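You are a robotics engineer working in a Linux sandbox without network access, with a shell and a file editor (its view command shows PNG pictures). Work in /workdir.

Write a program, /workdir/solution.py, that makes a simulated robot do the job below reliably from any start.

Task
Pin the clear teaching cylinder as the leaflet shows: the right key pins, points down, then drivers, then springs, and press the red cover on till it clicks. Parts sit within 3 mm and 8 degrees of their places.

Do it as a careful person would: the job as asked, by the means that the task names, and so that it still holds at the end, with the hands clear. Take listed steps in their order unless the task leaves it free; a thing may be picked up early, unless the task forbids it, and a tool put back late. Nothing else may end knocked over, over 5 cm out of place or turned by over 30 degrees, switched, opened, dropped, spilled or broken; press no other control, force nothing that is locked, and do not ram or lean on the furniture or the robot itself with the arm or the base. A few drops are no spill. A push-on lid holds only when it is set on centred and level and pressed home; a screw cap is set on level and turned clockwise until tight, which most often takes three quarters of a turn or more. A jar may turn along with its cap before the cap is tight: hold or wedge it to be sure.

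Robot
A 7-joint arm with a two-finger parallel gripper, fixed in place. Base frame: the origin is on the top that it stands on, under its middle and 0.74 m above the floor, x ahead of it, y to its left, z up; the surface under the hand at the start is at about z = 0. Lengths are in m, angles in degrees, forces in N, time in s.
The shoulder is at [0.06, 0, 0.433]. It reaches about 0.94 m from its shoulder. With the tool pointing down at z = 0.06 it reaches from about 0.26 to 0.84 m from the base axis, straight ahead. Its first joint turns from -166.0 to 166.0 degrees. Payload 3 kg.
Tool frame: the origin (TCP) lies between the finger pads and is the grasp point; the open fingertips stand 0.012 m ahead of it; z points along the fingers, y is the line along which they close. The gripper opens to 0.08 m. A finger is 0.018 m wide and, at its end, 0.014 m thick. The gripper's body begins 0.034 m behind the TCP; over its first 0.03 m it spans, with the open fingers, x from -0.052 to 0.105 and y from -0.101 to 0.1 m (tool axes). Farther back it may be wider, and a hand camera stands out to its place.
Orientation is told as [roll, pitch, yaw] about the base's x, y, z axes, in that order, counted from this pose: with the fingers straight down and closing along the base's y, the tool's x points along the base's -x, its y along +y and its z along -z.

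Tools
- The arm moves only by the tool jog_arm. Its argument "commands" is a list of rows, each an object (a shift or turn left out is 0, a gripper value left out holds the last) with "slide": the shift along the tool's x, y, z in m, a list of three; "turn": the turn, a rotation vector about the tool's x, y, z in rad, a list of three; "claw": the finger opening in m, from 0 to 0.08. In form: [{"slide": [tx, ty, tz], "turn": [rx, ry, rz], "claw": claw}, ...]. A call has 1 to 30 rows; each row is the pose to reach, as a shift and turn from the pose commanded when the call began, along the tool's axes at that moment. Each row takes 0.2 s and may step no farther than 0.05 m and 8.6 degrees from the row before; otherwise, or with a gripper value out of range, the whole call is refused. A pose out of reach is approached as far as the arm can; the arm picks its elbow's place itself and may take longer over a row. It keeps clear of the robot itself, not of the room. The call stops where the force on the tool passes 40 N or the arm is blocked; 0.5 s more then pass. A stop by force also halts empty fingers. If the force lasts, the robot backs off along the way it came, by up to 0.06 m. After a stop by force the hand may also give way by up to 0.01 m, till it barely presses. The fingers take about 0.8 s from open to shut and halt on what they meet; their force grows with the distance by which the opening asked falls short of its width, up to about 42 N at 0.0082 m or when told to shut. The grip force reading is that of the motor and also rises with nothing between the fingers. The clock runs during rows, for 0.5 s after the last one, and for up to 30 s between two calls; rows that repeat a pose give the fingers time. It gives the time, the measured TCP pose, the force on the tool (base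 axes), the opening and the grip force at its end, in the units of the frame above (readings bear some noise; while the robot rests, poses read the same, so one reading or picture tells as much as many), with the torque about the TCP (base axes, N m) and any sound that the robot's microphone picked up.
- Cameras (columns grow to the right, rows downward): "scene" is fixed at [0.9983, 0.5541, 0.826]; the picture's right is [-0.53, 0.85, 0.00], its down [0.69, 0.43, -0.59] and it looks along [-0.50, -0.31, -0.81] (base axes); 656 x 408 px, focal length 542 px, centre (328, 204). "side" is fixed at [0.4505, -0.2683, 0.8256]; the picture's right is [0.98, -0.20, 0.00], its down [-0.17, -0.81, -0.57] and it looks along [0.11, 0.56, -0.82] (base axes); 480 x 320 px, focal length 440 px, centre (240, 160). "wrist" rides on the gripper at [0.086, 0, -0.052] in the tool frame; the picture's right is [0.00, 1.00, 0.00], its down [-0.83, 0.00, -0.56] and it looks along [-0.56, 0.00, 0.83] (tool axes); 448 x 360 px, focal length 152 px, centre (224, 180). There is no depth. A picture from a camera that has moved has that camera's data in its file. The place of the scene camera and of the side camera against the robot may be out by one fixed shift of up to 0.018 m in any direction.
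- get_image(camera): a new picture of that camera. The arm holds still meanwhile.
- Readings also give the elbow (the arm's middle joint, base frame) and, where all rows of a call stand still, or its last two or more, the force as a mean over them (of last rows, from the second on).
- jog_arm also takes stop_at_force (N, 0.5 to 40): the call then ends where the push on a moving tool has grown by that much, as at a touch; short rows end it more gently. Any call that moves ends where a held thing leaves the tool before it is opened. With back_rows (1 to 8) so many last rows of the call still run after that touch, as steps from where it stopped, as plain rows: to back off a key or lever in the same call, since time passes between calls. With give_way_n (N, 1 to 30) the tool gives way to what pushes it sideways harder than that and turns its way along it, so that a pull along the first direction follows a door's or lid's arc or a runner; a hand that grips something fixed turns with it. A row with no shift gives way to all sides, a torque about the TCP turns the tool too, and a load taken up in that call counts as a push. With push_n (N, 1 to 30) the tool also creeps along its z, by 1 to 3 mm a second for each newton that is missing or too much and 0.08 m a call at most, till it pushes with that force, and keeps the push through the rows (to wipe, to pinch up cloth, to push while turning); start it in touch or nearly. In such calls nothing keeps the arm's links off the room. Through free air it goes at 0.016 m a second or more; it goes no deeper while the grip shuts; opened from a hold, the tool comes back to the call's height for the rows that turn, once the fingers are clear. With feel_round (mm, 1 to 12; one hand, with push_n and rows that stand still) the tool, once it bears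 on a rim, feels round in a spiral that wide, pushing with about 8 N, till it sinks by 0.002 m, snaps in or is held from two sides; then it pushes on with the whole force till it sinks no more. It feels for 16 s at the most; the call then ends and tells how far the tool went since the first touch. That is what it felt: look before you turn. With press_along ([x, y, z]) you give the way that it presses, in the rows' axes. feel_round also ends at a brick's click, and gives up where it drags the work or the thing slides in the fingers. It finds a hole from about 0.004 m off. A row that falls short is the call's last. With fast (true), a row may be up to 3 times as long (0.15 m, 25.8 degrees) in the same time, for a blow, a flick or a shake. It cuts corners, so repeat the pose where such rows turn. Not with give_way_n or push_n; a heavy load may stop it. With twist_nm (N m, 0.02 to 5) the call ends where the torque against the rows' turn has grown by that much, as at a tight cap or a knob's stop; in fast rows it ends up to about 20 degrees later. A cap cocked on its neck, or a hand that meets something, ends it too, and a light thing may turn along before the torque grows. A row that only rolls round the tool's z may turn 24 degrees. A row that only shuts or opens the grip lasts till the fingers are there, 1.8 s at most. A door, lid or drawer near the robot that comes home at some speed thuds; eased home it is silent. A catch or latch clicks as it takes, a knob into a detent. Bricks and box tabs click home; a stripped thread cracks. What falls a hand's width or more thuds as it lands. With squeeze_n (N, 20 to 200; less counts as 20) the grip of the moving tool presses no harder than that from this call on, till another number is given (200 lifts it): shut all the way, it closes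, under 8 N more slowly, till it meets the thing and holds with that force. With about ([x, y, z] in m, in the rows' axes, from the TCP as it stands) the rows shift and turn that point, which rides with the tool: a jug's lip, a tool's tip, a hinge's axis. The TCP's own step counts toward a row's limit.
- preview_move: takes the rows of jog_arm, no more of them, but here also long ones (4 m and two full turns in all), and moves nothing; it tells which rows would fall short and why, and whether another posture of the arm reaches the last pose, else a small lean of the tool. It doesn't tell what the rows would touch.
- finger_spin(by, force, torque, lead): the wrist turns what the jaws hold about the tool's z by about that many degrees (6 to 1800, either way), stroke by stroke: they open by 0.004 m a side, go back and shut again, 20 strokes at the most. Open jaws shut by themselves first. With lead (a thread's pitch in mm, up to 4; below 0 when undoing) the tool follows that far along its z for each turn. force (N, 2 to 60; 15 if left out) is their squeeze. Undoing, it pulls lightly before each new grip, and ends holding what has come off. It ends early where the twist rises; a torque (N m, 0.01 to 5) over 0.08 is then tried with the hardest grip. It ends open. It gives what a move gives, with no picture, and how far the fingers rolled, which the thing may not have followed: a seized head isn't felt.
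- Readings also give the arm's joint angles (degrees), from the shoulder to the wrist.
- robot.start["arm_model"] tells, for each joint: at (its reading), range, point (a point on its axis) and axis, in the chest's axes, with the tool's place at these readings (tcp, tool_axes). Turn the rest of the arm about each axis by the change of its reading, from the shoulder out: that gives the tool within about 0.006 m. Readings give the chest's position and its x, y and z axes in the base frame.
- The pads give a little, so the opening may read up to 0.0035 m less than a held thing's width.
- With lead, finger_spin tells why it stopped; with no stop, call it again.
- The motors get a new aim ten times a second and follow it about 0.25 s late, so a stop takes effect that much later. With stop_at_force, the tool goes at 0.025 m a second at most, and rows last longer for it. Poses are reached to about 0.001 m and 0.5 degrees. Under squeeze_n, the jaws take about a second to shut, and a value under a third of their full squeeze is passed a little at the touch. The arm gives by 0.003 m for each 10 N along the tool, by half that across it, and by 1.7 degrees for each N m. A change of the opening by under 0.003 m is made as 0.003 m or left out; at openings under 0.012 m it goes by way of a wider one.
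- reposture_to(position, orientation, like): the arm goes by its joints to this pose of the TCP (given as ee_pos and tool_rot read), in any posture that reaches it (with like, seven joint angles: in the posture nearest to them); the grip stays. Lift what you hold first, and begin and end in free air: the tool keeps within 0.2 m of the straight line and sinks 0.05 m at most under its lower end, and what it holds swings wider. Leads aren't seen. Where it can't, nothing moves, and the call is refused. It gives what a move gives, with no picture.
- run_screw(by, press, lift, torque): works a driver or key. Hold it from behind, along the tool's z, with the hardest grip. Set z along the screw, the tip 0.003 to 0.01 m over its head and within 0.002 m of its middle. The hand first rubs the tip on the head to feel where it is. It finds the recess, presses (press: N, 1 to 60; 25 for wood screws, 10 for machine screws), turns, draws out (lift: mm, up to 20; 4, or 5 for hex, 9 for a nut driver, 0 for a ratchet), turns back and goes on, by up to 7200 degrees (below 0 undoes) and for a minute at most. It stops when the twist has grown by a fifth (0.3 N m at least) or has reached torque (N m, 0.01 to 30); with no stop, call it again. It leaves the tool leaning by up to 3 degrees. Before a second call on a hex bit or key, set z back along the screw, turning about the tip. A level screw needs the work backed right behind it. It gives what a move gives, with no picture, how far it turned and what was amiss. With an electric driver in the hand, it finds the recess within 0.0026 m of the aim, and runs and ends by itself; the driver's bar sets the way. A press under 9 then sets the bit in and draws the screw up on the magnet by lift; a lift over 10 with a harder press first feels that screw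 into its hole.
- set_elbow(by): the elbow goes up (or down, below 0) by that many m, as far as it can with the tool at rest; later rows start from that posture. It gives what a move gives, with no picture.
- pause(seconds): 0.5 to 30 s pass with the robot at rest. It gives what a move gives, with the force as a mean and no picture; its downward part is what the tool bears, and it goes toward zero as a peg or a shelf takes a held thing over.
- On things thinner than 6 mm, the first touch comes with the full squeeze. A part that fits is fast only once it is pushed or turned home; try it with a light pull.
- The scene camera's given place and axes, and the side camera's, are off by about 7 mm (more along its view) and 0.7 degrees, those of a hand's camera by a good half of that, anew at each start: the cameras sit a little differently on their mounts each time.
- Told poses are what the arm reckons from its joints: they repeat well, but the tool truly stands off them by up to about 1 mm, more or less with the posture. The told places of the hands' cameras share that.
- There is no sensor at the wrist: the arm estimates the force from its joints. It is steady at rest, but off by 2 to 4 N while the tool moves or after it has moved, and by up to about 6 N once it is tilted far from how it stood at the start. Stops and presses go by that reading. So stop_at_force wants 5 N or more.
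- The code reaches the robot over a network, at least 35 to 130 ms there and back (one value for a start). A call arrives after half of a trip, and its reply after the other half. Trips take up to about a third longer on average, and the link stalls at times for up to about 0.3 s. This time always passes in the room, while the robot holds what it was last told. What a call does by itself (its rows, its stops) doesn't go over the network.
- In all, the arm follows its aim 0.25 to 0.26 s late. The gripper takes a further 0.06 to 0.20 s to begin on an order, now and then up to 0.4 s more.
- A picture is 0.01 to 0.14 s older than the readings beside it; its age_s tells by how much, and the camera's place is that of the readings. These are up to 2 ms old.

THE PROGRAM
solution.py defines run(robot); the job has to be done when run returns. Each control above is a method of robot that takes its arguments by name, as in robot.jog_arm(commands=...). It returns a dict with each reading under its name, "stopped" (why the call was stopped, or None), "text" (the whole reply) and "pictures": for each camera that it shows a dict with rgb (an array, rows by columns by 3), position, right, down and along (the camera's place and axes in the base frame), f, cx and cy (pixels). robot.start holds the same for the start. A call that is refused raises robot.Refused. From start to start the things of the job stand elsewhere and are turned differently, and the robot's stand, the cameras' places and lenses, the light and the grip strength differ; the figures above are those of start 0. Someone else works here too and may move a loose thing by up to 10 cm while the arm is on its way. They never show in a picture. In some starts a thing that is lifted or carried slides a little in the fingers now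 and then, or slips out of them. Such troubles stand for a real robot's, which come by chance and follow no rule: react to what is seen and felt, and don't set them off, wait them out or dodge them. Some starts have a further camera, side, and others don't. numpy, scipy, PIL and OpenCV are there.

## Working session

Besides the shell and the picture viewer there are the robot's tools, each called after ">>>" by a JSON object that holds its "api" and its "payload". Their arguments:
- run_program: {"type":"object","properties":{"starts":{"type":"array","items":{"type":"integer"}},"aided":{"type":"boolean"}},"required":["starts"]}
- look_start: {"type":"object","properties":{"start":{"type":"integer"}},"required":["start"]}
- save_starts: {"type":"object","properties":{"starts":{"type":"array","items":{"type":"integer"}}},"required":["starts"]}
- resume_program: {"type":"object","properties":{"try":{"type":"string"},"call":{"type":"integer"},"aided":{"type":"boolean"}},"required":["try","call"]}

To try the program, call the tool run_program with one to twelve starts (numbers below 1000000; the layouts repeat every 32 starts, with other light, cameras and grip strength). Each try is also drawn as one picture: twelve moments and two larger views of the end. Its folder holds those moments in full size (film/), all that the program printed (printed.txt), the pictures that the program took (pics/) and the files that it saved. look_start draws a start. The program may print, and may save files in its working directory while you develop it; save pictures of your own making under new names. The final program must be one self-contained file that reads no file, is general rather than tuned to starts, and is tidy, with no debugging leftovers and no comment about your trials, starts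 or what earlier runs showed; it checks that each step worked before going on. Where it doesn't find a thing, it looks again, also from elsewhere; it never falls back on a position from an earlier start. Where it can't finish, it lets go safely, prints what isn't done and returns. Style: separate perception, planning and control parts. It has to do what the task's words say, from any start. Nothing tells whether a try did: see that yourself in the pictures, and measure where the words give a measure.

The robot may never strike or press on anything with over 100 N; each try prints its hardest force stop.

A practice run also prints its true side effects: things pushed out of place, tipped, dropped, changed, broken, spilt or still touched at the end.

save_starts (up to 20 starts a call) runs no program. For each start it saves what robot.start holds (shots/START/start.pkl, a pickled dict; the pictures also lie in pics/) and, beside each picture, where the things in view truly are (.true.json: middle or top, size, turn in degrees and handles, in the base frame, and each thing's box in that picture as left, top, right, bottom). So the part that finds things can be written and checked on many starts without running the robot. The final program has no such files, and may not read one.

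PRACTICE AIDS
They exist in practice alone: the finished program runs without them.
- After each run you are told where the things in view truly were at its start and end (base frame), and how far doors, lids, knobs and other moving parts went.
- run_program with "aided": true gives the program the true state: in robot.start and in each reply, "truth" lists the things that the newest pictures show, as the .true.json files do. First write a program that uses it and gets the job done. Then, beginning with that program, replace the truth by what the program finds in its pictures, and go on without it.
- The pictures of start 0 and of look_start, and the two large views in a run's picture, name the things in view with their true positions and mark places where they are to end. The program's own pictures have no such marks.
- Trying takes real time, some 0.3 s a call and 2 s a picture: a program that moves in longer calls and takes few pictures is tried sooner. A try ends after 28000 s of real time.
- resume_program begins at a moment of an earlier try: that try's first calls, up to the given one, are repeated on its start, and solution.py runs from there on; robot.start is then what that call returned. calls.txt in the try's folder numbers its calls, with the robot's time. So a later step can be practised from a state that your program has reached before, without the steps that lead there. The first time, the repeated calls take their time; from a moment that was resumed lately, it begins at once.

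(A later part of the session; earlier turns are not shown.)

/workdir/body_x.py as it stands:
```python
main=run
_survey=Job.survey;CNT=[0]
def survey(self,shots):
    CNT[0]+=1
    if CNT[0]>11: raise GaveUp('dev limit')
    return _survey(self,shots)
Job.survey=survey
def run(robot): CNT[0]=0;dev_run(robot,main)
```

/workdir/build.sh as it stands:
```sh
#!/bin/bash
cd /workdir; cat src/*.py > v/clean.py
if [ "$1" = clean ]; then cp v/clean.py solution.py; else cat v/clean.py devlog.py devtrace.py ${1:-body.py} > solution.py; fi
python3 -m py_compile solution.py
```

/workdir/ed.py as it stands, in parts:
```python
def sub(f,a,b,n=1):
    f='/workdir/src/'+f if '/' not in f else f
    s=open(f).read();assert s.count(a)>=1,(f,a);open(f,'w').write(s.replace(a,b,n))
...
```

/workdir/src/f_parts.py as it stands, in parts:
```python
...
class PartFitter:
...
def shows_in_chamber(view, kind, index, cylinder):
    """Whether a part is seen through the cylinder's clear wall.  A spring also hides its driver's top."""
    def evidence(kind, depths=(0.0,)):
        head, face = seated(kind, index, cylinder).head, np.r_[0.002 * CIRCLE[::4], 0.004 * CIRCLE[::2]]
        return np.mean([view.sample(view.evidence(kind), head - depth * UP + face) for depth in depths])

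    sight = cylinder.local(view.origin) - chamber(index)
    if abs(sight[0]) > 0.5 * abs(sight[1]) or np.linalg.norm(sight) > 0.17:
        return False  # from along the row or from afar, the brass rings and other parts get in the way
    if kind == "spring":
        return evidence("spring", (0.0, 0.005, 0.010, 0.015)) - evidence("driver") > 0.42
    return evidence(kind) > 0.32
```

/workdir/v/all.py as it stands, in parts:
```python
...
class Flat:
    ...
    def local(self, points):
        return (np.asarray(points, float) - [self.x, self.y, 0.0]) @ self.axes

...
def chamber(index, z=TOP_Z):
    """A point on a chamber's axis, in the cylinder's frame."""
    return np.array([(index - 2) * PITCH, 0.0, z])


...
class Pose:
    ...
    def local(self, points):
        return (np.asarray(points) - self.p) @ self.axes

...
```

```bash
cd /workdir; cat > e3.py <<'E'
from ed import *
sub('f_parts.py','''    sight = cylinder.local(view.origin) - chamber(index)
    if abs(sight[0]) > 0.5 * abs(sight[1]) or np.linalg.norm(sight) > 0.17:
        return False  # from along the row or from afar, the brass rings and other parts get in the way
''','''    along, across, height = np.abs(cylinder.local(view.origin) - chamber(index))
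    if along > 0.5 * across or height > 1.35 * across or across > 0.13:
        return False  # seen along the row, steeply or from afar, the brass rings pass for parts
''')
sub('f_parts.py','return evidence(kind) > 0.32','return evidence(kind) > 0.36')
E
python3 e3.py; python3 t122.py | grep -c "now False"; cat src/n_plan.py
```

```text
41
def obstacles_on(bench, without=None):
    """All that the arm may meet, but for the one thing that it goes for."""
    boxes, cylinder = Obstacles(), bench.cylinder
    boxes.add([0.5, 0, -0.1], np.eye(3), [4, 4, 0.2])
    for low, high in np.array(STAND + (POST,)):
        boxes.add((low + high) / 2, np.eye(3), high - low)
    boxes.add_block(cylinder, OUTLINE + 0.002, TOP_Z)
    boxes.add_bar(cylinder.at(BARREL_CENTRE), cylinder.axes, BARREL_LENGTH, BARREL_RADIUS)
    boxes.add_bar(cylinder.at(BOW_CENTRE), turn("z", cylinder.yaw + np.pi / 2), 0.010, BOW_RADIUS + 0.001)
    for place, size in bench.boards:
        boxes.add_block(place, size, BOARD_Z)
    back = cylinder.local(leaflet_corners(bench.leaflet))[:, 1].max() + 0.03 if bench.leaflet else 0.38
    boxes.add(cylinder.at([0, back + 0.5, 0]), cylinder.axes, [4, 1, 4])  # the wall behind the leaflet
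    if bench.leaflet:
        axes = bench.leaflet.axes @ turn("x", -LEAFLET_LEAN)
        middle = leaflet_corners(bench.leaflet).mean(0) + 0.06 * axes[:, 1]
        boxes.add(middle, axes, [LEAFLET_SIZE[0] + 0.01, 0.124, LEAFLET_SIZE[1] + 0.01])
    if bench.cover and bench.cover is not without:
        boxes.add(bench.cover.centre, bench.cover.axes, COVER_SIZE + [0.002, 0.002, 0])
    for part in bench.parts:
        if part is not without:
            boxes.add_bar(part.centre, part.axes[:, ::-1], part.length, RADIUS)
    return boxes


def tips_below(pitch):
    """How far the fingers' lowest corner lies under the TCP."""
    return FINGER_REACH * np.cos(pitch) + FINGER_HALF_WIDTH * abs(np.sin(pitch))


def is_under_slab(pose):
    """Whether the stand's slab overhangs the fingertips, or what they hold."""
    (low, high), tips = np.array(STAND[0]), pose.at(SMALL_LOAD[SMALL_LOAD[:, 2] > 0])
    return pose.p[2] < low[2] and ((tips > low - 0.012) & (tips < high + 0.012))[:, :2].all(1).any()


def above(pose):
    """Where the hand waits before it goes to a pose: over it, or else low and drawn back from under the slab."""
    lengths = (0.01, 0.02, 0.03, 0.04) if is_under_slab(pose) else ()
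    drawn_back = (pose.moved(LIFT * UP + length * heading(pose.yaw)) for length in lengths)
    return next(itertools.filterfalse(is_under_slab, drawn_back), pose.moved(APPROACH * UP))


def way_up(pose):
    """The stops between a pose and free air."""
    if is_under_slab(pose):
        return [pose.moved(LIFT * UP), above(pose), above(pose).at_height(TRAVEL_Z)]
    return [pose.at_height(max(TRAVEL_Z, pose.p[2]))]


def poses_along(stops):
    """Poses close enough together to test a way by."""
    return [pose for start, end in zip(stops, stops[1:]) for pose in start.towards(end, 0.03, np.radians(15))]


def quarter_turned(pitch):
    return pitch - np.sign(pitch) * np.pi / 2


def lowest_corner(pose):
    return np.array([-np.sign(pose.pitch) * FINGER_HALF_WIDTH, 0.0, FINGER_REACH])


@dataclass
class Option:
    """A pose to work in, with the fingers' opening on the way there."""
    pose: Pose
    gap: float
    cost: float
    part: Part = None
    is_pinch: bool = False  # good for moving the part, not for putting it in
    stroke: float = 0.0     # if the part is to be rolled aside: how far the fingertips go, along the tool's y

    def following(self, part):
        """The same grasp for the part as it is seen now, a little off the place planned for."""
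        before, after = (np.arctan2(p.axis[1], p.axis[0]) for p in (self.part, part))
        swing = wrap(after - before, np.pi) if part.lies else 0.0
        place = part.centre + turn("z", swing) @ (self.pose.p - self.part.centre)
        return replace(self, pose=replace(self.pose, p=place, yaw=self.pose.yaw + swing), part=part)


class Planner:
    """Chooses poses and ways that the arm can reach without touching anything."""

    def __init__(self, kinematics, bench, without=None):
        self.kinematics, self.bench = kinematics, bench
        self.obstacles = obstacles_on(bench, without)

    def body_room(self, pose):
        return self.obstacles.clearance(pose.at(HAND_BODY))

    def finger_room(self, pose, gap):
        return self.obstacles.clearance(pose.at(finger_points(gap)))

    def has_room(self, joints):
        """Whether there is such a posture, with the forearm clear."""
        if joints is None:
            return False
        centres, radii = self.kinematics.links(joints)
        return bool((self.obstacles.distances(centres) > radii).all())

    def reaches(self, pose, spare=0.1):
        return self.has_room(self.kinematics.solve(pose, spare))

    def twist(self, pose):
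        """How far the arm twists on its way down to a pose; endless if it can't get there."""
        top = pose.at_height(max(TRAVEL_Z, pose.p[2]))
        plain = joints = self.kinematics.solve(top)
        for below in top.towards(pose, 0.02, 1.0):
            joints = self.kinematics.solve(below, start=joints) if self.has_room(joints) else None
        return np.linalg.norm((joints - plain)[::2]) if self.has_room(joints) else np.inf

    def is_free(self, pose):
        return self.body_room(pose) > 0.015 and self.finger_room(pose, 0.08) > 0.02 and self.reaches(pose)

    def in_sight(self, pose, part):
        """Whether nothing stands between the camera and a part, just before it is taken."""
        camera = above(pose).at(CAMERA_PLACE)
        ray = part.centre + np.linspace(0.15, 1, 12)[:, None] * (camera - part.centre)
        return self.obstacles.distances(ray).min() > 0.006

    def viewpoint(self, point, yaw, height):
        """A free pose with the camera straight above a point, near a yaw and a height; or None."""
        choices = sorted(itertools.product((0, 0.03, 0.06, 0.10), np.radians(np.arange(-150, 181, 30))),
                         key=lambda choice: 15 * choice[0] + abs(choice[1]))
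        poses = (self.kinematics.unwound(Pose(UP, yaw + swing).placing(CAMERA_PLACE, point).at_height(height + rise))
                 for rise, swing in choices)
        return next((pose for pose in poses if self.is_free(pose)), None)

    def lookouts(self, spread, twist):
        """Poses for a tour round the cylinder; the last two look back toward the arm's stand."""
        cylinder, bearing, sights = self.bench.cylinder, self.kinematics.bearing, []
        for angle in np.radians(np.arange(0, 360, 45)) + twist:
            point = cylinder.at([0.22 * spread * np.cos(angle), 0.13 * spread * np.sin(angle) - 0.045, 0])
            sights.append((point - 0.03 * heading(bearing(point) + twist), bearing(point) + twist))
        for side in (-1, 1):
            point = cylinder.at([0.2 * np.sign(cylinder.local(np.zeros(3))[0]), 0.06 * side - 0.05, 0])
            sights.append((point, bearing(point) + np.pi + 0.3 * side))
        return filter(None, (self.viewpoint(point, yaw, 0.20) for point, yaw in sights))

    def drawbacks(self, option):
        """What adds to an option's cost, in turn: failed attempts, tight room, a hidden part, a twisted arm."""
        pose = option.pose
        failures = sum(map(pose.is_like, self.bench.failed_poses))
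        yield 3.0 * failures if failures < 2 else np.inf
        fingers = self.finger_room(pose, option.gap)
        yield 3 * max(0.0, 1 - fingers / 0.0028) ** 2 if fingers > 0.0008 else np.inf
        body, way = self.body_room(pose), poses_along([pose] + way_up(pose))
        if body > 0.002:
            body = min(body, *map(self.body_room, way))
        yield 4 * max(0.0, 1 - body / 0.018) ** 2 if body > 0.002 else np.inf
        yield 0.0 if all(self.finger_room(passing, option.gap) > 0.0008 for passing in way) else np.inf
        yield 0.0 if option.part is None or self.in_sight(pose, option.part) else 2.0
        twist = self.twist(pose)
        yield 4 * max(0.0, twist - 0.25) ** 2 if twist < 0.8 else np.inf

    def cheapest(self, options, count=1):
        """The best of the options that are in reach from above."""
        rated = []
        for option in sorted(options, key=lambda o: o.cost):
            limit = rated[-1].cost if len(rated) == count else np.inf
            if option.cost >= limit:
                break
            for cost in itertools.accumulate(self.drawbacks(option), initial=option.cost):
                if cost >= limit:
                    break
            else:
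                rated = sorted(rated + [replace(option, cost=cost)], key=lambda o: o.cost)[:count]
        return rated

    def option(self, pose, gap, cost, part=None):
        """A pose as an option, dearer where the last joint is far from the middle of its range."""
        pose = self.kinematics.unwound(pose)
        wound = (self.kinematics.bearing(pose.p) - pose.yaw + 0.5) / np.pi
        return Option(pose, gap, cost + 0.2 * wound ** 2, part)

    def best(self, options):
        return next(iter(self.cheapest(options)), None)

    def standing_grasps(self, part):
        """Ways to take an upright part by its upper end."""
        lowest = max(part.head[2] - 0.014, part.foot[2] + 0.0095)
        options = []
        for yaw, pitch, gap, rise in itertools.product(
                np.radians(np.arange(0, 360, 7.5)), np.radians([0, -7, 7, -15, 15, -25, 25, 35, 45, 52]),
                (0.028, 0.021), (0.0, 0.004)):
            pose = Pose(part.centre, yaw, pitch).placing([0, 0, 0.004], part.centre)
            options.append(self.option(pose.at_height(lowest + rise + tips_below(pitch)), gap,
                                       2.5 * abs(pitch) + 100 * (0.028 - gap) + 100 * rise, part))
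        return options

    def lying_grasps(self, part):
        """Ways to take a lying part at a slant, so that a quarter turn of the hand stands it up."""
        ends = [part] if part.kind in KEY_PINS else [part, part.reversed()]
        options = []
        for end, pitch, gap, stick_out in itertools.product(
                ends, np.radians([45, 37, 30, 22, -15, -22, -28]), (0.028, 0.021), (0.007, 0.005)):
            toward_head = np.arctan2(end.axis[1], end.axis[0])
            upright = quarter_turned(pitch)
            stick_out += (end.length - LENGTH["driver"]) / 2
            point = end.foot + (tips_below(upright) + stick_out) * end.axis
            height = part.centre[2] - RADIUS + 0.002 + tips_below(pitch)
            pose = Pose(point, toward_head + (0.0 if pitch > 0 else np.pi), pitch).at_height(height)
            options.append(self.option(pose, gap, abs(upright) + 100 * (0.028 - gap) - 50 * stick_out, end))
        return options

    def grasp(self, part, index):
        """The best way to take a part from which it can go into a chamber; None if there is none."""
        options, count = (self.standing_grasps(part), 3) if part.stands else (self.lying_grasps(part), 12)
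        for option in self.cheapest(options, count):
            mouth = self.over_chamber(index, option.pose.gripping(option.part, 2 * RADIUS), option.pose)
            if mouth and self.route(option.pose, mouth):
                return option
        return None

    def pinch(self, part):
        """The best way to get hold of a part at all, from any side; None if there is none."""
        options, top = [], part.centre[2] + part.half_height
        point = part.centre + (part.length / 2 - RADIUS) * part.axis[2] * part.axis
        for yaw, pitch in itertools.product(np.radians(np.arange(0, 360, 7.5)),
                                            np.radians([0, -8, 8, -16, 16, -24, 24, -33, 33, 39, 43, 47, 52])):
            pose = Pose(UP, np.arctan2(part.axis[1], part.axis[0]) + yaw, pitch)
            pose = pose.placing([-FINGER_HALF_WIDTH * np.sin(2 * pitch), 0, FINGER_REACH], point)
            skew = np.arcsin(min(abs(part.axis @ pose.axes[:, 1]), 1.0))  # it turns square as the fingers shut
            width = 2 * RADIUS * np.cos(skew) + part.length * np.sin(skew)
            for offset, play, depth in grid((0, -0.005, 0.005), (0.016, 0.010, 0.005), (0.012, 0.010, 0.008)):
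                cost = abs(pitch) + 2 * np.sin(2 * skew) + 40 * width + 150 * abs(offset) - 100 * play - 400 * depth
                shifted = pose.moved(offset * heading(pose.yaw)).at_height(top - depth + tips_below(pitch))
                options.append(self.option(shifted, width + play, cost, part))
        best = self.best(options)
        return best and replace(best, is_pinch=True)

    def roll(self, part):
        """The best way to roll a part that is hemmed in aside, under the shut fingertips; None if there is none."""
        options, core = [], np.linspace(part.foot, part.head, 5)
        for end, pitch, way in itertools.product((part, part.reversed()) if part.lies else (),
                                                 np.radians([0, -10, 10, -20, 20, 30, 40]), (-1, 1)):
            pose = Pose(UP, np.arctan2(end.axis[1], end.axis[0]), pitch)
            shift = way * ROLL * pose.axes[:, 1]  # the part sets out under the fingertips' front and falls back
            pose = pose.placing(lowest_corner(pose), part.centre + (RADIUS + 0.002) * UP - shift / 2)
            room = self.obstacles.distances(np.r_[core + shift / 2, core + shift]).min()
            option = self.option(pose, 0.0, abs(pitch) - 300 * room, part)
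            if (room > RADIUS - 0.002 and self.is_off_edge(core + shift)
                    and self.can_stroke(option.pose, option.pose.moved(2 * shift))):
                options.append(replace(option, is_pinch=True, stroke=2 * way * ROLL))
        return self.best(options)

    def can_stroke(self, start, end):
        return all(self.body_room(pose) > 0.004 and self.finger_room(pose, 0.0) > 0.001 and self.reaches(pose)
                   for pose in start.towards(end, 0.025, np.radians(15))[::-1])

    def is_off_edge(self, points):
        return self.bench.cylinder.local(points)[:, 1].min() > TABLE_EDGE_Y + 0.04

    def open_spots(self, near, radius):
        """Points over the table with the most room round them, the better the nearer to a pose."""
        spots = self.bench.cylinder.at(grid(np.arange(-0.3, 0.31, 0.03), np.arange(-0.18, 0.07, 0.03), [0.04]))
        room = np.min([self.obstacles.distances(spots + side) for side in radius * CIRCLE[::3]], 0)
        return spots[np.argsort(0.02 * np.linalg.norm(spots - near.p, axis=1) - room)]

    def lay_down(self, held, near):
        """The pose that lays a held part down in the open, and the part as it will lie; or None."""
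        pitch = min(np.radians(np.arange(-30, 51, 5)),
                    key=lambda pitch: abs(Pose(UP, 0.0, pitch).axes[2] @ held.axis) + 0.3 * abs(pitch))
        points = np.r_[held.solid.at(held.corners()), finger_points(0.05)]
        cost, plan = np.inf, None
        for spot, swing in itertools.product(self.open_spots(near, 0.035)[:20], SWINGS):
            pose = self.kinematics.unwound(Pose(UP, near.yaw + swing, pitch).placing(held.centre, spot))
            pose = pose.moved((0.0005 - pose.at(points)[:, 2].min()) * UP)
            if self.body_room(pose) > 0.003 and self.reaches(pose) and self.route(near, pose):
                axis = unit(pose.axes @ held.axis * [1, 1, 0])
                part = replace(held, centre=np.r_[spot[:2], RADIUS], axis=axis, is_doubtful=False)
                grasp = self.grasp(part, 2)
                if (grasp.cost if grasp else 99) < cost:
                    cost, plan = grasp.cost if grasp else 99, (pose, part)
                if cost < 0.8:
                    break
        return plan

    def cover_grasp(self, cover):
        """How to take the lying cover by its long sides; None if there is no way."""
        options, width, top = [], np.abs(cover.flat.axes[:, 1] @ cover.axes) @ COVER_SIZE, extent(cover, UP) / 2
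        for side, along, pitch, (play, depth) in itertools.product(
                (0, np.pi), (0, -0.012, 0.012, -0.035, 0.035), np.radians([0, -10, 10, -20, 20, 30]),
                ((0.015, 0.012), (0.007, 0.012), (0.011, 0.009))):
            point = cover.at([along, 0, 0])
            pose = Pose(UP, cover.flat.yaw + side, pitch).placing([0, 0, 0.008], point)
            cost = 40 * abs(along) + 2 * abs(pitch) + 3 * pitch ** 2 + 40 * (0.015 - play) + 300 * (0.012 - depth)
            options.append(self.option(pose.at_height(point[2] + top - depth + tips_below(pitch)), width + play, cost))
        return self.best(options)

    def turning_grasps(self, cover):
        """Ways to take the cover by an end, at a slant, for a quarter turn of the hand.

        That turn stands a lying cover on its end, and lays a standing one face up.
        """
        stands, options = stands_on_end(cover), []
        top, ends = (cover.axes[:, 2], [UP]) if stands else (UP, [cover.axes[:, 0], -cover.axes[:, 0]])
        for end, slant in itertools.product(ends, np.radians([45, 37, 30, -22, -28])):
            point = cover.centre + (COVER_SIZE[0] / 2 - 0.016) * end
            point += (extent(cover, top) / 2 - 0.014 + tips_below(slant)) * top
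            lean, pitch = (top, quarter_turned(slant)) if stands else (end, slant)
            pose = Pose(point, np.arctan2(lean[1], lean[0]) + np.pi * (pitch < 0), pitch)
            options.append(self.option(pose, extent(cover, pose.axes[:, 1]) + 0.015, abs(slant - np.pi / 4) / 2))
        return options

    def cover_places(self, cover, grasp, pitch):
        """Places to set the cover down with the hand at that pitch, the best for the next grasp first."""
        held = squared(grasp.pose.relative(cover), ACROSS)
        turned, options, rated = settled(replace(grasp.pose, pitch=pitch).carrying(held)), [], []
        for spot, swing in itertools.product(self.open_spots(grasp.pose, 0.05)[:40], SWINGS):
            place = Solid(np.r_[spot[:2], turned.centre[2]], turn("z", swing) @ turned.axes)
            footprint = place.at(COVER_SURFACE) * [1, 1, 0]
            if (self.obstacles.clearance(np.r_[footprint + 0.015 * UP, footprint + 0.08 * UP]) > 0.012
                    and self.is_off_edge(footprint)):
                pose = self.bringing(held, place)
                cost = 0.1 * abs(pose.yaw - grasp.pose.yaw) + 0.5 * np.linalg.norm(pose.p - grasp.pose.p)
                options.append(self.option(pose, grasp.gap, cost))
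        for option in self.cheapest(options, 40):
            place = option.pose.carrying(held)
            after = self.cover_grasp(place) if is_face_up(place) else self.best(self.turning_grasps(place))
            if after:
                rated.append(replace(option, cost=option.cost + 2 * after.cost))
        return (option.pose.carrying(held) for option in sorted(rated, key=lambda option: option.cost)
                if self.route(grasp.pose, option.pose, cover_load(held)))

    def cover_turn(self, cover):
        """A grasp, and the place where a quarter turn of the hand sets the cover down; or None."""
        grasps = self.cheapest(self.turning_grasps(cover), 4) if is_level(cover) else []
        return next(((grasp, place) for grasp in grasps
                     for place in self.cover_places(cover, grasp, quarter_turned(grasp.pose.pitch))), None)

    def cover_shift(self, cover):
        """A grasp of the lying cover, and a level place where it can be turned, if it needs that; or None."""
        grasp = None if stands_on_end(cover) else self.cover_grasp(cover)
        places = itertools.islice(self.cover_places(cover, grasp, grasp.pose.pitch), 8) if grasp else []
        return next(((grasp, place) for place in places if is_face_up(place) or self.cover_turn(place)), None)

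    def cover_touches(self, cover):
        """Poses with a corner of the shut fingers on the cover's top."""
        outward, options = self.kinematics.bearing(cover.centre), []
        for swing, lean, way, along, across in itertools.product(
                np.radians(np.arange(-175, 176, 25)), np.radians([10, 16, 20, 24, 28, 35, 43, 52]), (-1, 1),
                (0, -0.008, 0.008, -0.024, 0.024, -0.05, 0.05), (0, -0.009, 0.009)):
            pose = Pose(UP, outward + swing + np.pi * (way > 0), way * lean)
            pose = pose.placing(lowest_corner(pose), cover.at([along, across, COVER_SIZE[2] / 2]))
            options.append(self.option(pose, 0.0, 30 * abs(along) + 15 * abs(across) + abs(swing) + lean))
        return [option.pose for option in self.cheapest(options, 10)]

    def stroke(self, touches, cover, shift, swing):
        """The first and the last pose of a free stroke that shifts and turns the cover; or None."""
        for touch, share in itertools.product(touches, (0.1, 0.5, 1.0, 2.0)):  # the hand ends as upright as it can
            corner = lowest_corner(touch)
            point = cover.centre + shift + turn("z", swing) @ (touch.at(corner) - cover.centre)
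            end = Pose(UP, touch.yaw + swing, share * touch.pitch).placing(corner, point)
            if self.can_stroke(touch, end):
                return touch, end
        return None

    def cover_drag(self, cover, grasp):
        """A stroke after which the cover has a better grasp, or at least lies nearer; or None."""
        if grasp and grasp.cost < HANDY:
            return None
        to_beat, cover = grasp.cost - 0.3 if grasp else 20.0, Solid(cover.centre, cover.flat.axes)
        outward, touches = heading(self.kinematics.bearing(cover.centre)), self.cover_touches(cover)
        top, best = box_surface([-1, -1, 0.4] * COVER_SIZE / 2, COVER_SIZE / 2, 0.006), None
        for length, swing, way in sorted(DRAGS, key=lambda drag: 3 * drag[0] + 0.3 * abs(drag[1])):
            shift, effort = length * heading(self.bench.cylinder.yaw + way), 3 * length + 0.3 * abs(swing)
            if effort > to_beat or (best and to_beat < HANDY):
                break
            places = [Solid(cover.centre + share * shift, turn("z", share * swing) @ cover.axes)
                      for share in (0.25, 0.5, 0.75, 1.0)]
            if (all(self.obstacles.clearance(place.at(top)) > 0.004 for place in places)
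                    and self.is_off_edge(places[-1].at(top))):
                stroke = self.stroke(touches, cover, shift, swing / TWIST_SHARE)
                after = stroke and self.cover_grasp(places[-1])
                cost = after.cost + effort if after else 20 + shift @ outward + 0.1 * effort
                if stroke and cost < to_beat:
                    to_beat, best = cost, stroke
        return best

    def bringing(self, held, place):
        """The pose that has a held solid (in the tool's frame) at a place."""
        roll, pitch, yaw = Rotation.from_matrix(place.axes @ held.axes.T @ FINGERS_DOWN).as_euler("xyz")
        return self.kinematics.unwound(Pose(UP, yaw, pitch, roll).placing(held.centre, place.centre))

    def over_top(self, held, near):
        """The pose that has the held cover seated on the cylinder; or None."""
        cylinder = self.bench.cylinder
        poses = [self.bringing(held, Solid(cylinder.at([0, 0, COVER_SEAT_Z]), place.axes))
                 for place in (cylinder, cylinder.reversed())]
        return min(filter(self.reaches, poses), key=lambda pose: abs(pose.yaw - near.yaw), default=None)

    def fingertips_at(self, point):
        """The upright pose with the fingertips at a point, closing across the row of chambers."""
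        poses = (Pose(point + FINGER_REACH * UP, self.bench.cylinder.yaw + side) for side in (0, np.pi))
        return min((self.option(pose, 0.0, 0.0) for pose in poses), key=lambda option: option.cost).pose

    def over_chamber(self, index, held, near):
        """The pose that stands a held part (in the tool's frame) upright on a chamber's mouth."""
        cylinder, options = self.bench.cylinder, []
        pitch = np.arctan2(held.axis[0], -held.axis[2])
        for side, swing in itertools.product((-1, 1), np.radians([0, -20, 20, -40, 40, -60, 60])):
            pose = Pose(UP, cylinder.yaw + side * np.pi / 2 + swing, pitch)
            option = self.option(pose.placing(held.foot, cylinder.at(chamber(index))), 0.024, abs(swing))
            options.append(replace(option, cost=option.cost + 0.1 * abs(option.pose.yaw - near.yaw)))
        best = self.best(options)
        return best and best.pose

    def route(self, start, goal, load=SMALL_LOAD):
        """Poses to pass in free air, from above one pose to above another; None if no way is found."""
        start, goal = way_up(start)[-1], goal.at_height(max(TRAVEL_Z, goal.p[2]))
        halfway = Pose((start.p + goal.p) / 2, (start.yaw + goal.yaw) / 2, (start.pitch + goal.pitch) / 2)
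        detours = [[], [halfway.moved(0.05 * heading(self.kinematics.bearing(halfway.p)))]]
        for height in (0.23, 0.30):
            up, down = start.at_height(max(height, start.p[2])), goal.at_height(max(height, goal.p[2]))
            central = replace(halfway, p=self.bench.cylinder.at([0, -0.04, height]))
            detours += [[up, down], [central], [replace(start, p=central.p), replace(goal, p=central.p)]]
        for detour in detours:
            stops = [start] + detour + [goal]
            if all(self.obstacles.clearance(pose.at(np.r_[HAND_BODY, load])) > 0.008 and self.reaches(pose, -0.1)
                   for pose in poses_along(stops)[:-1]):
                return stops
        return None
```

```bash
cd /workdir; ./build.sh body_x.py
```

```text
(no output)
```

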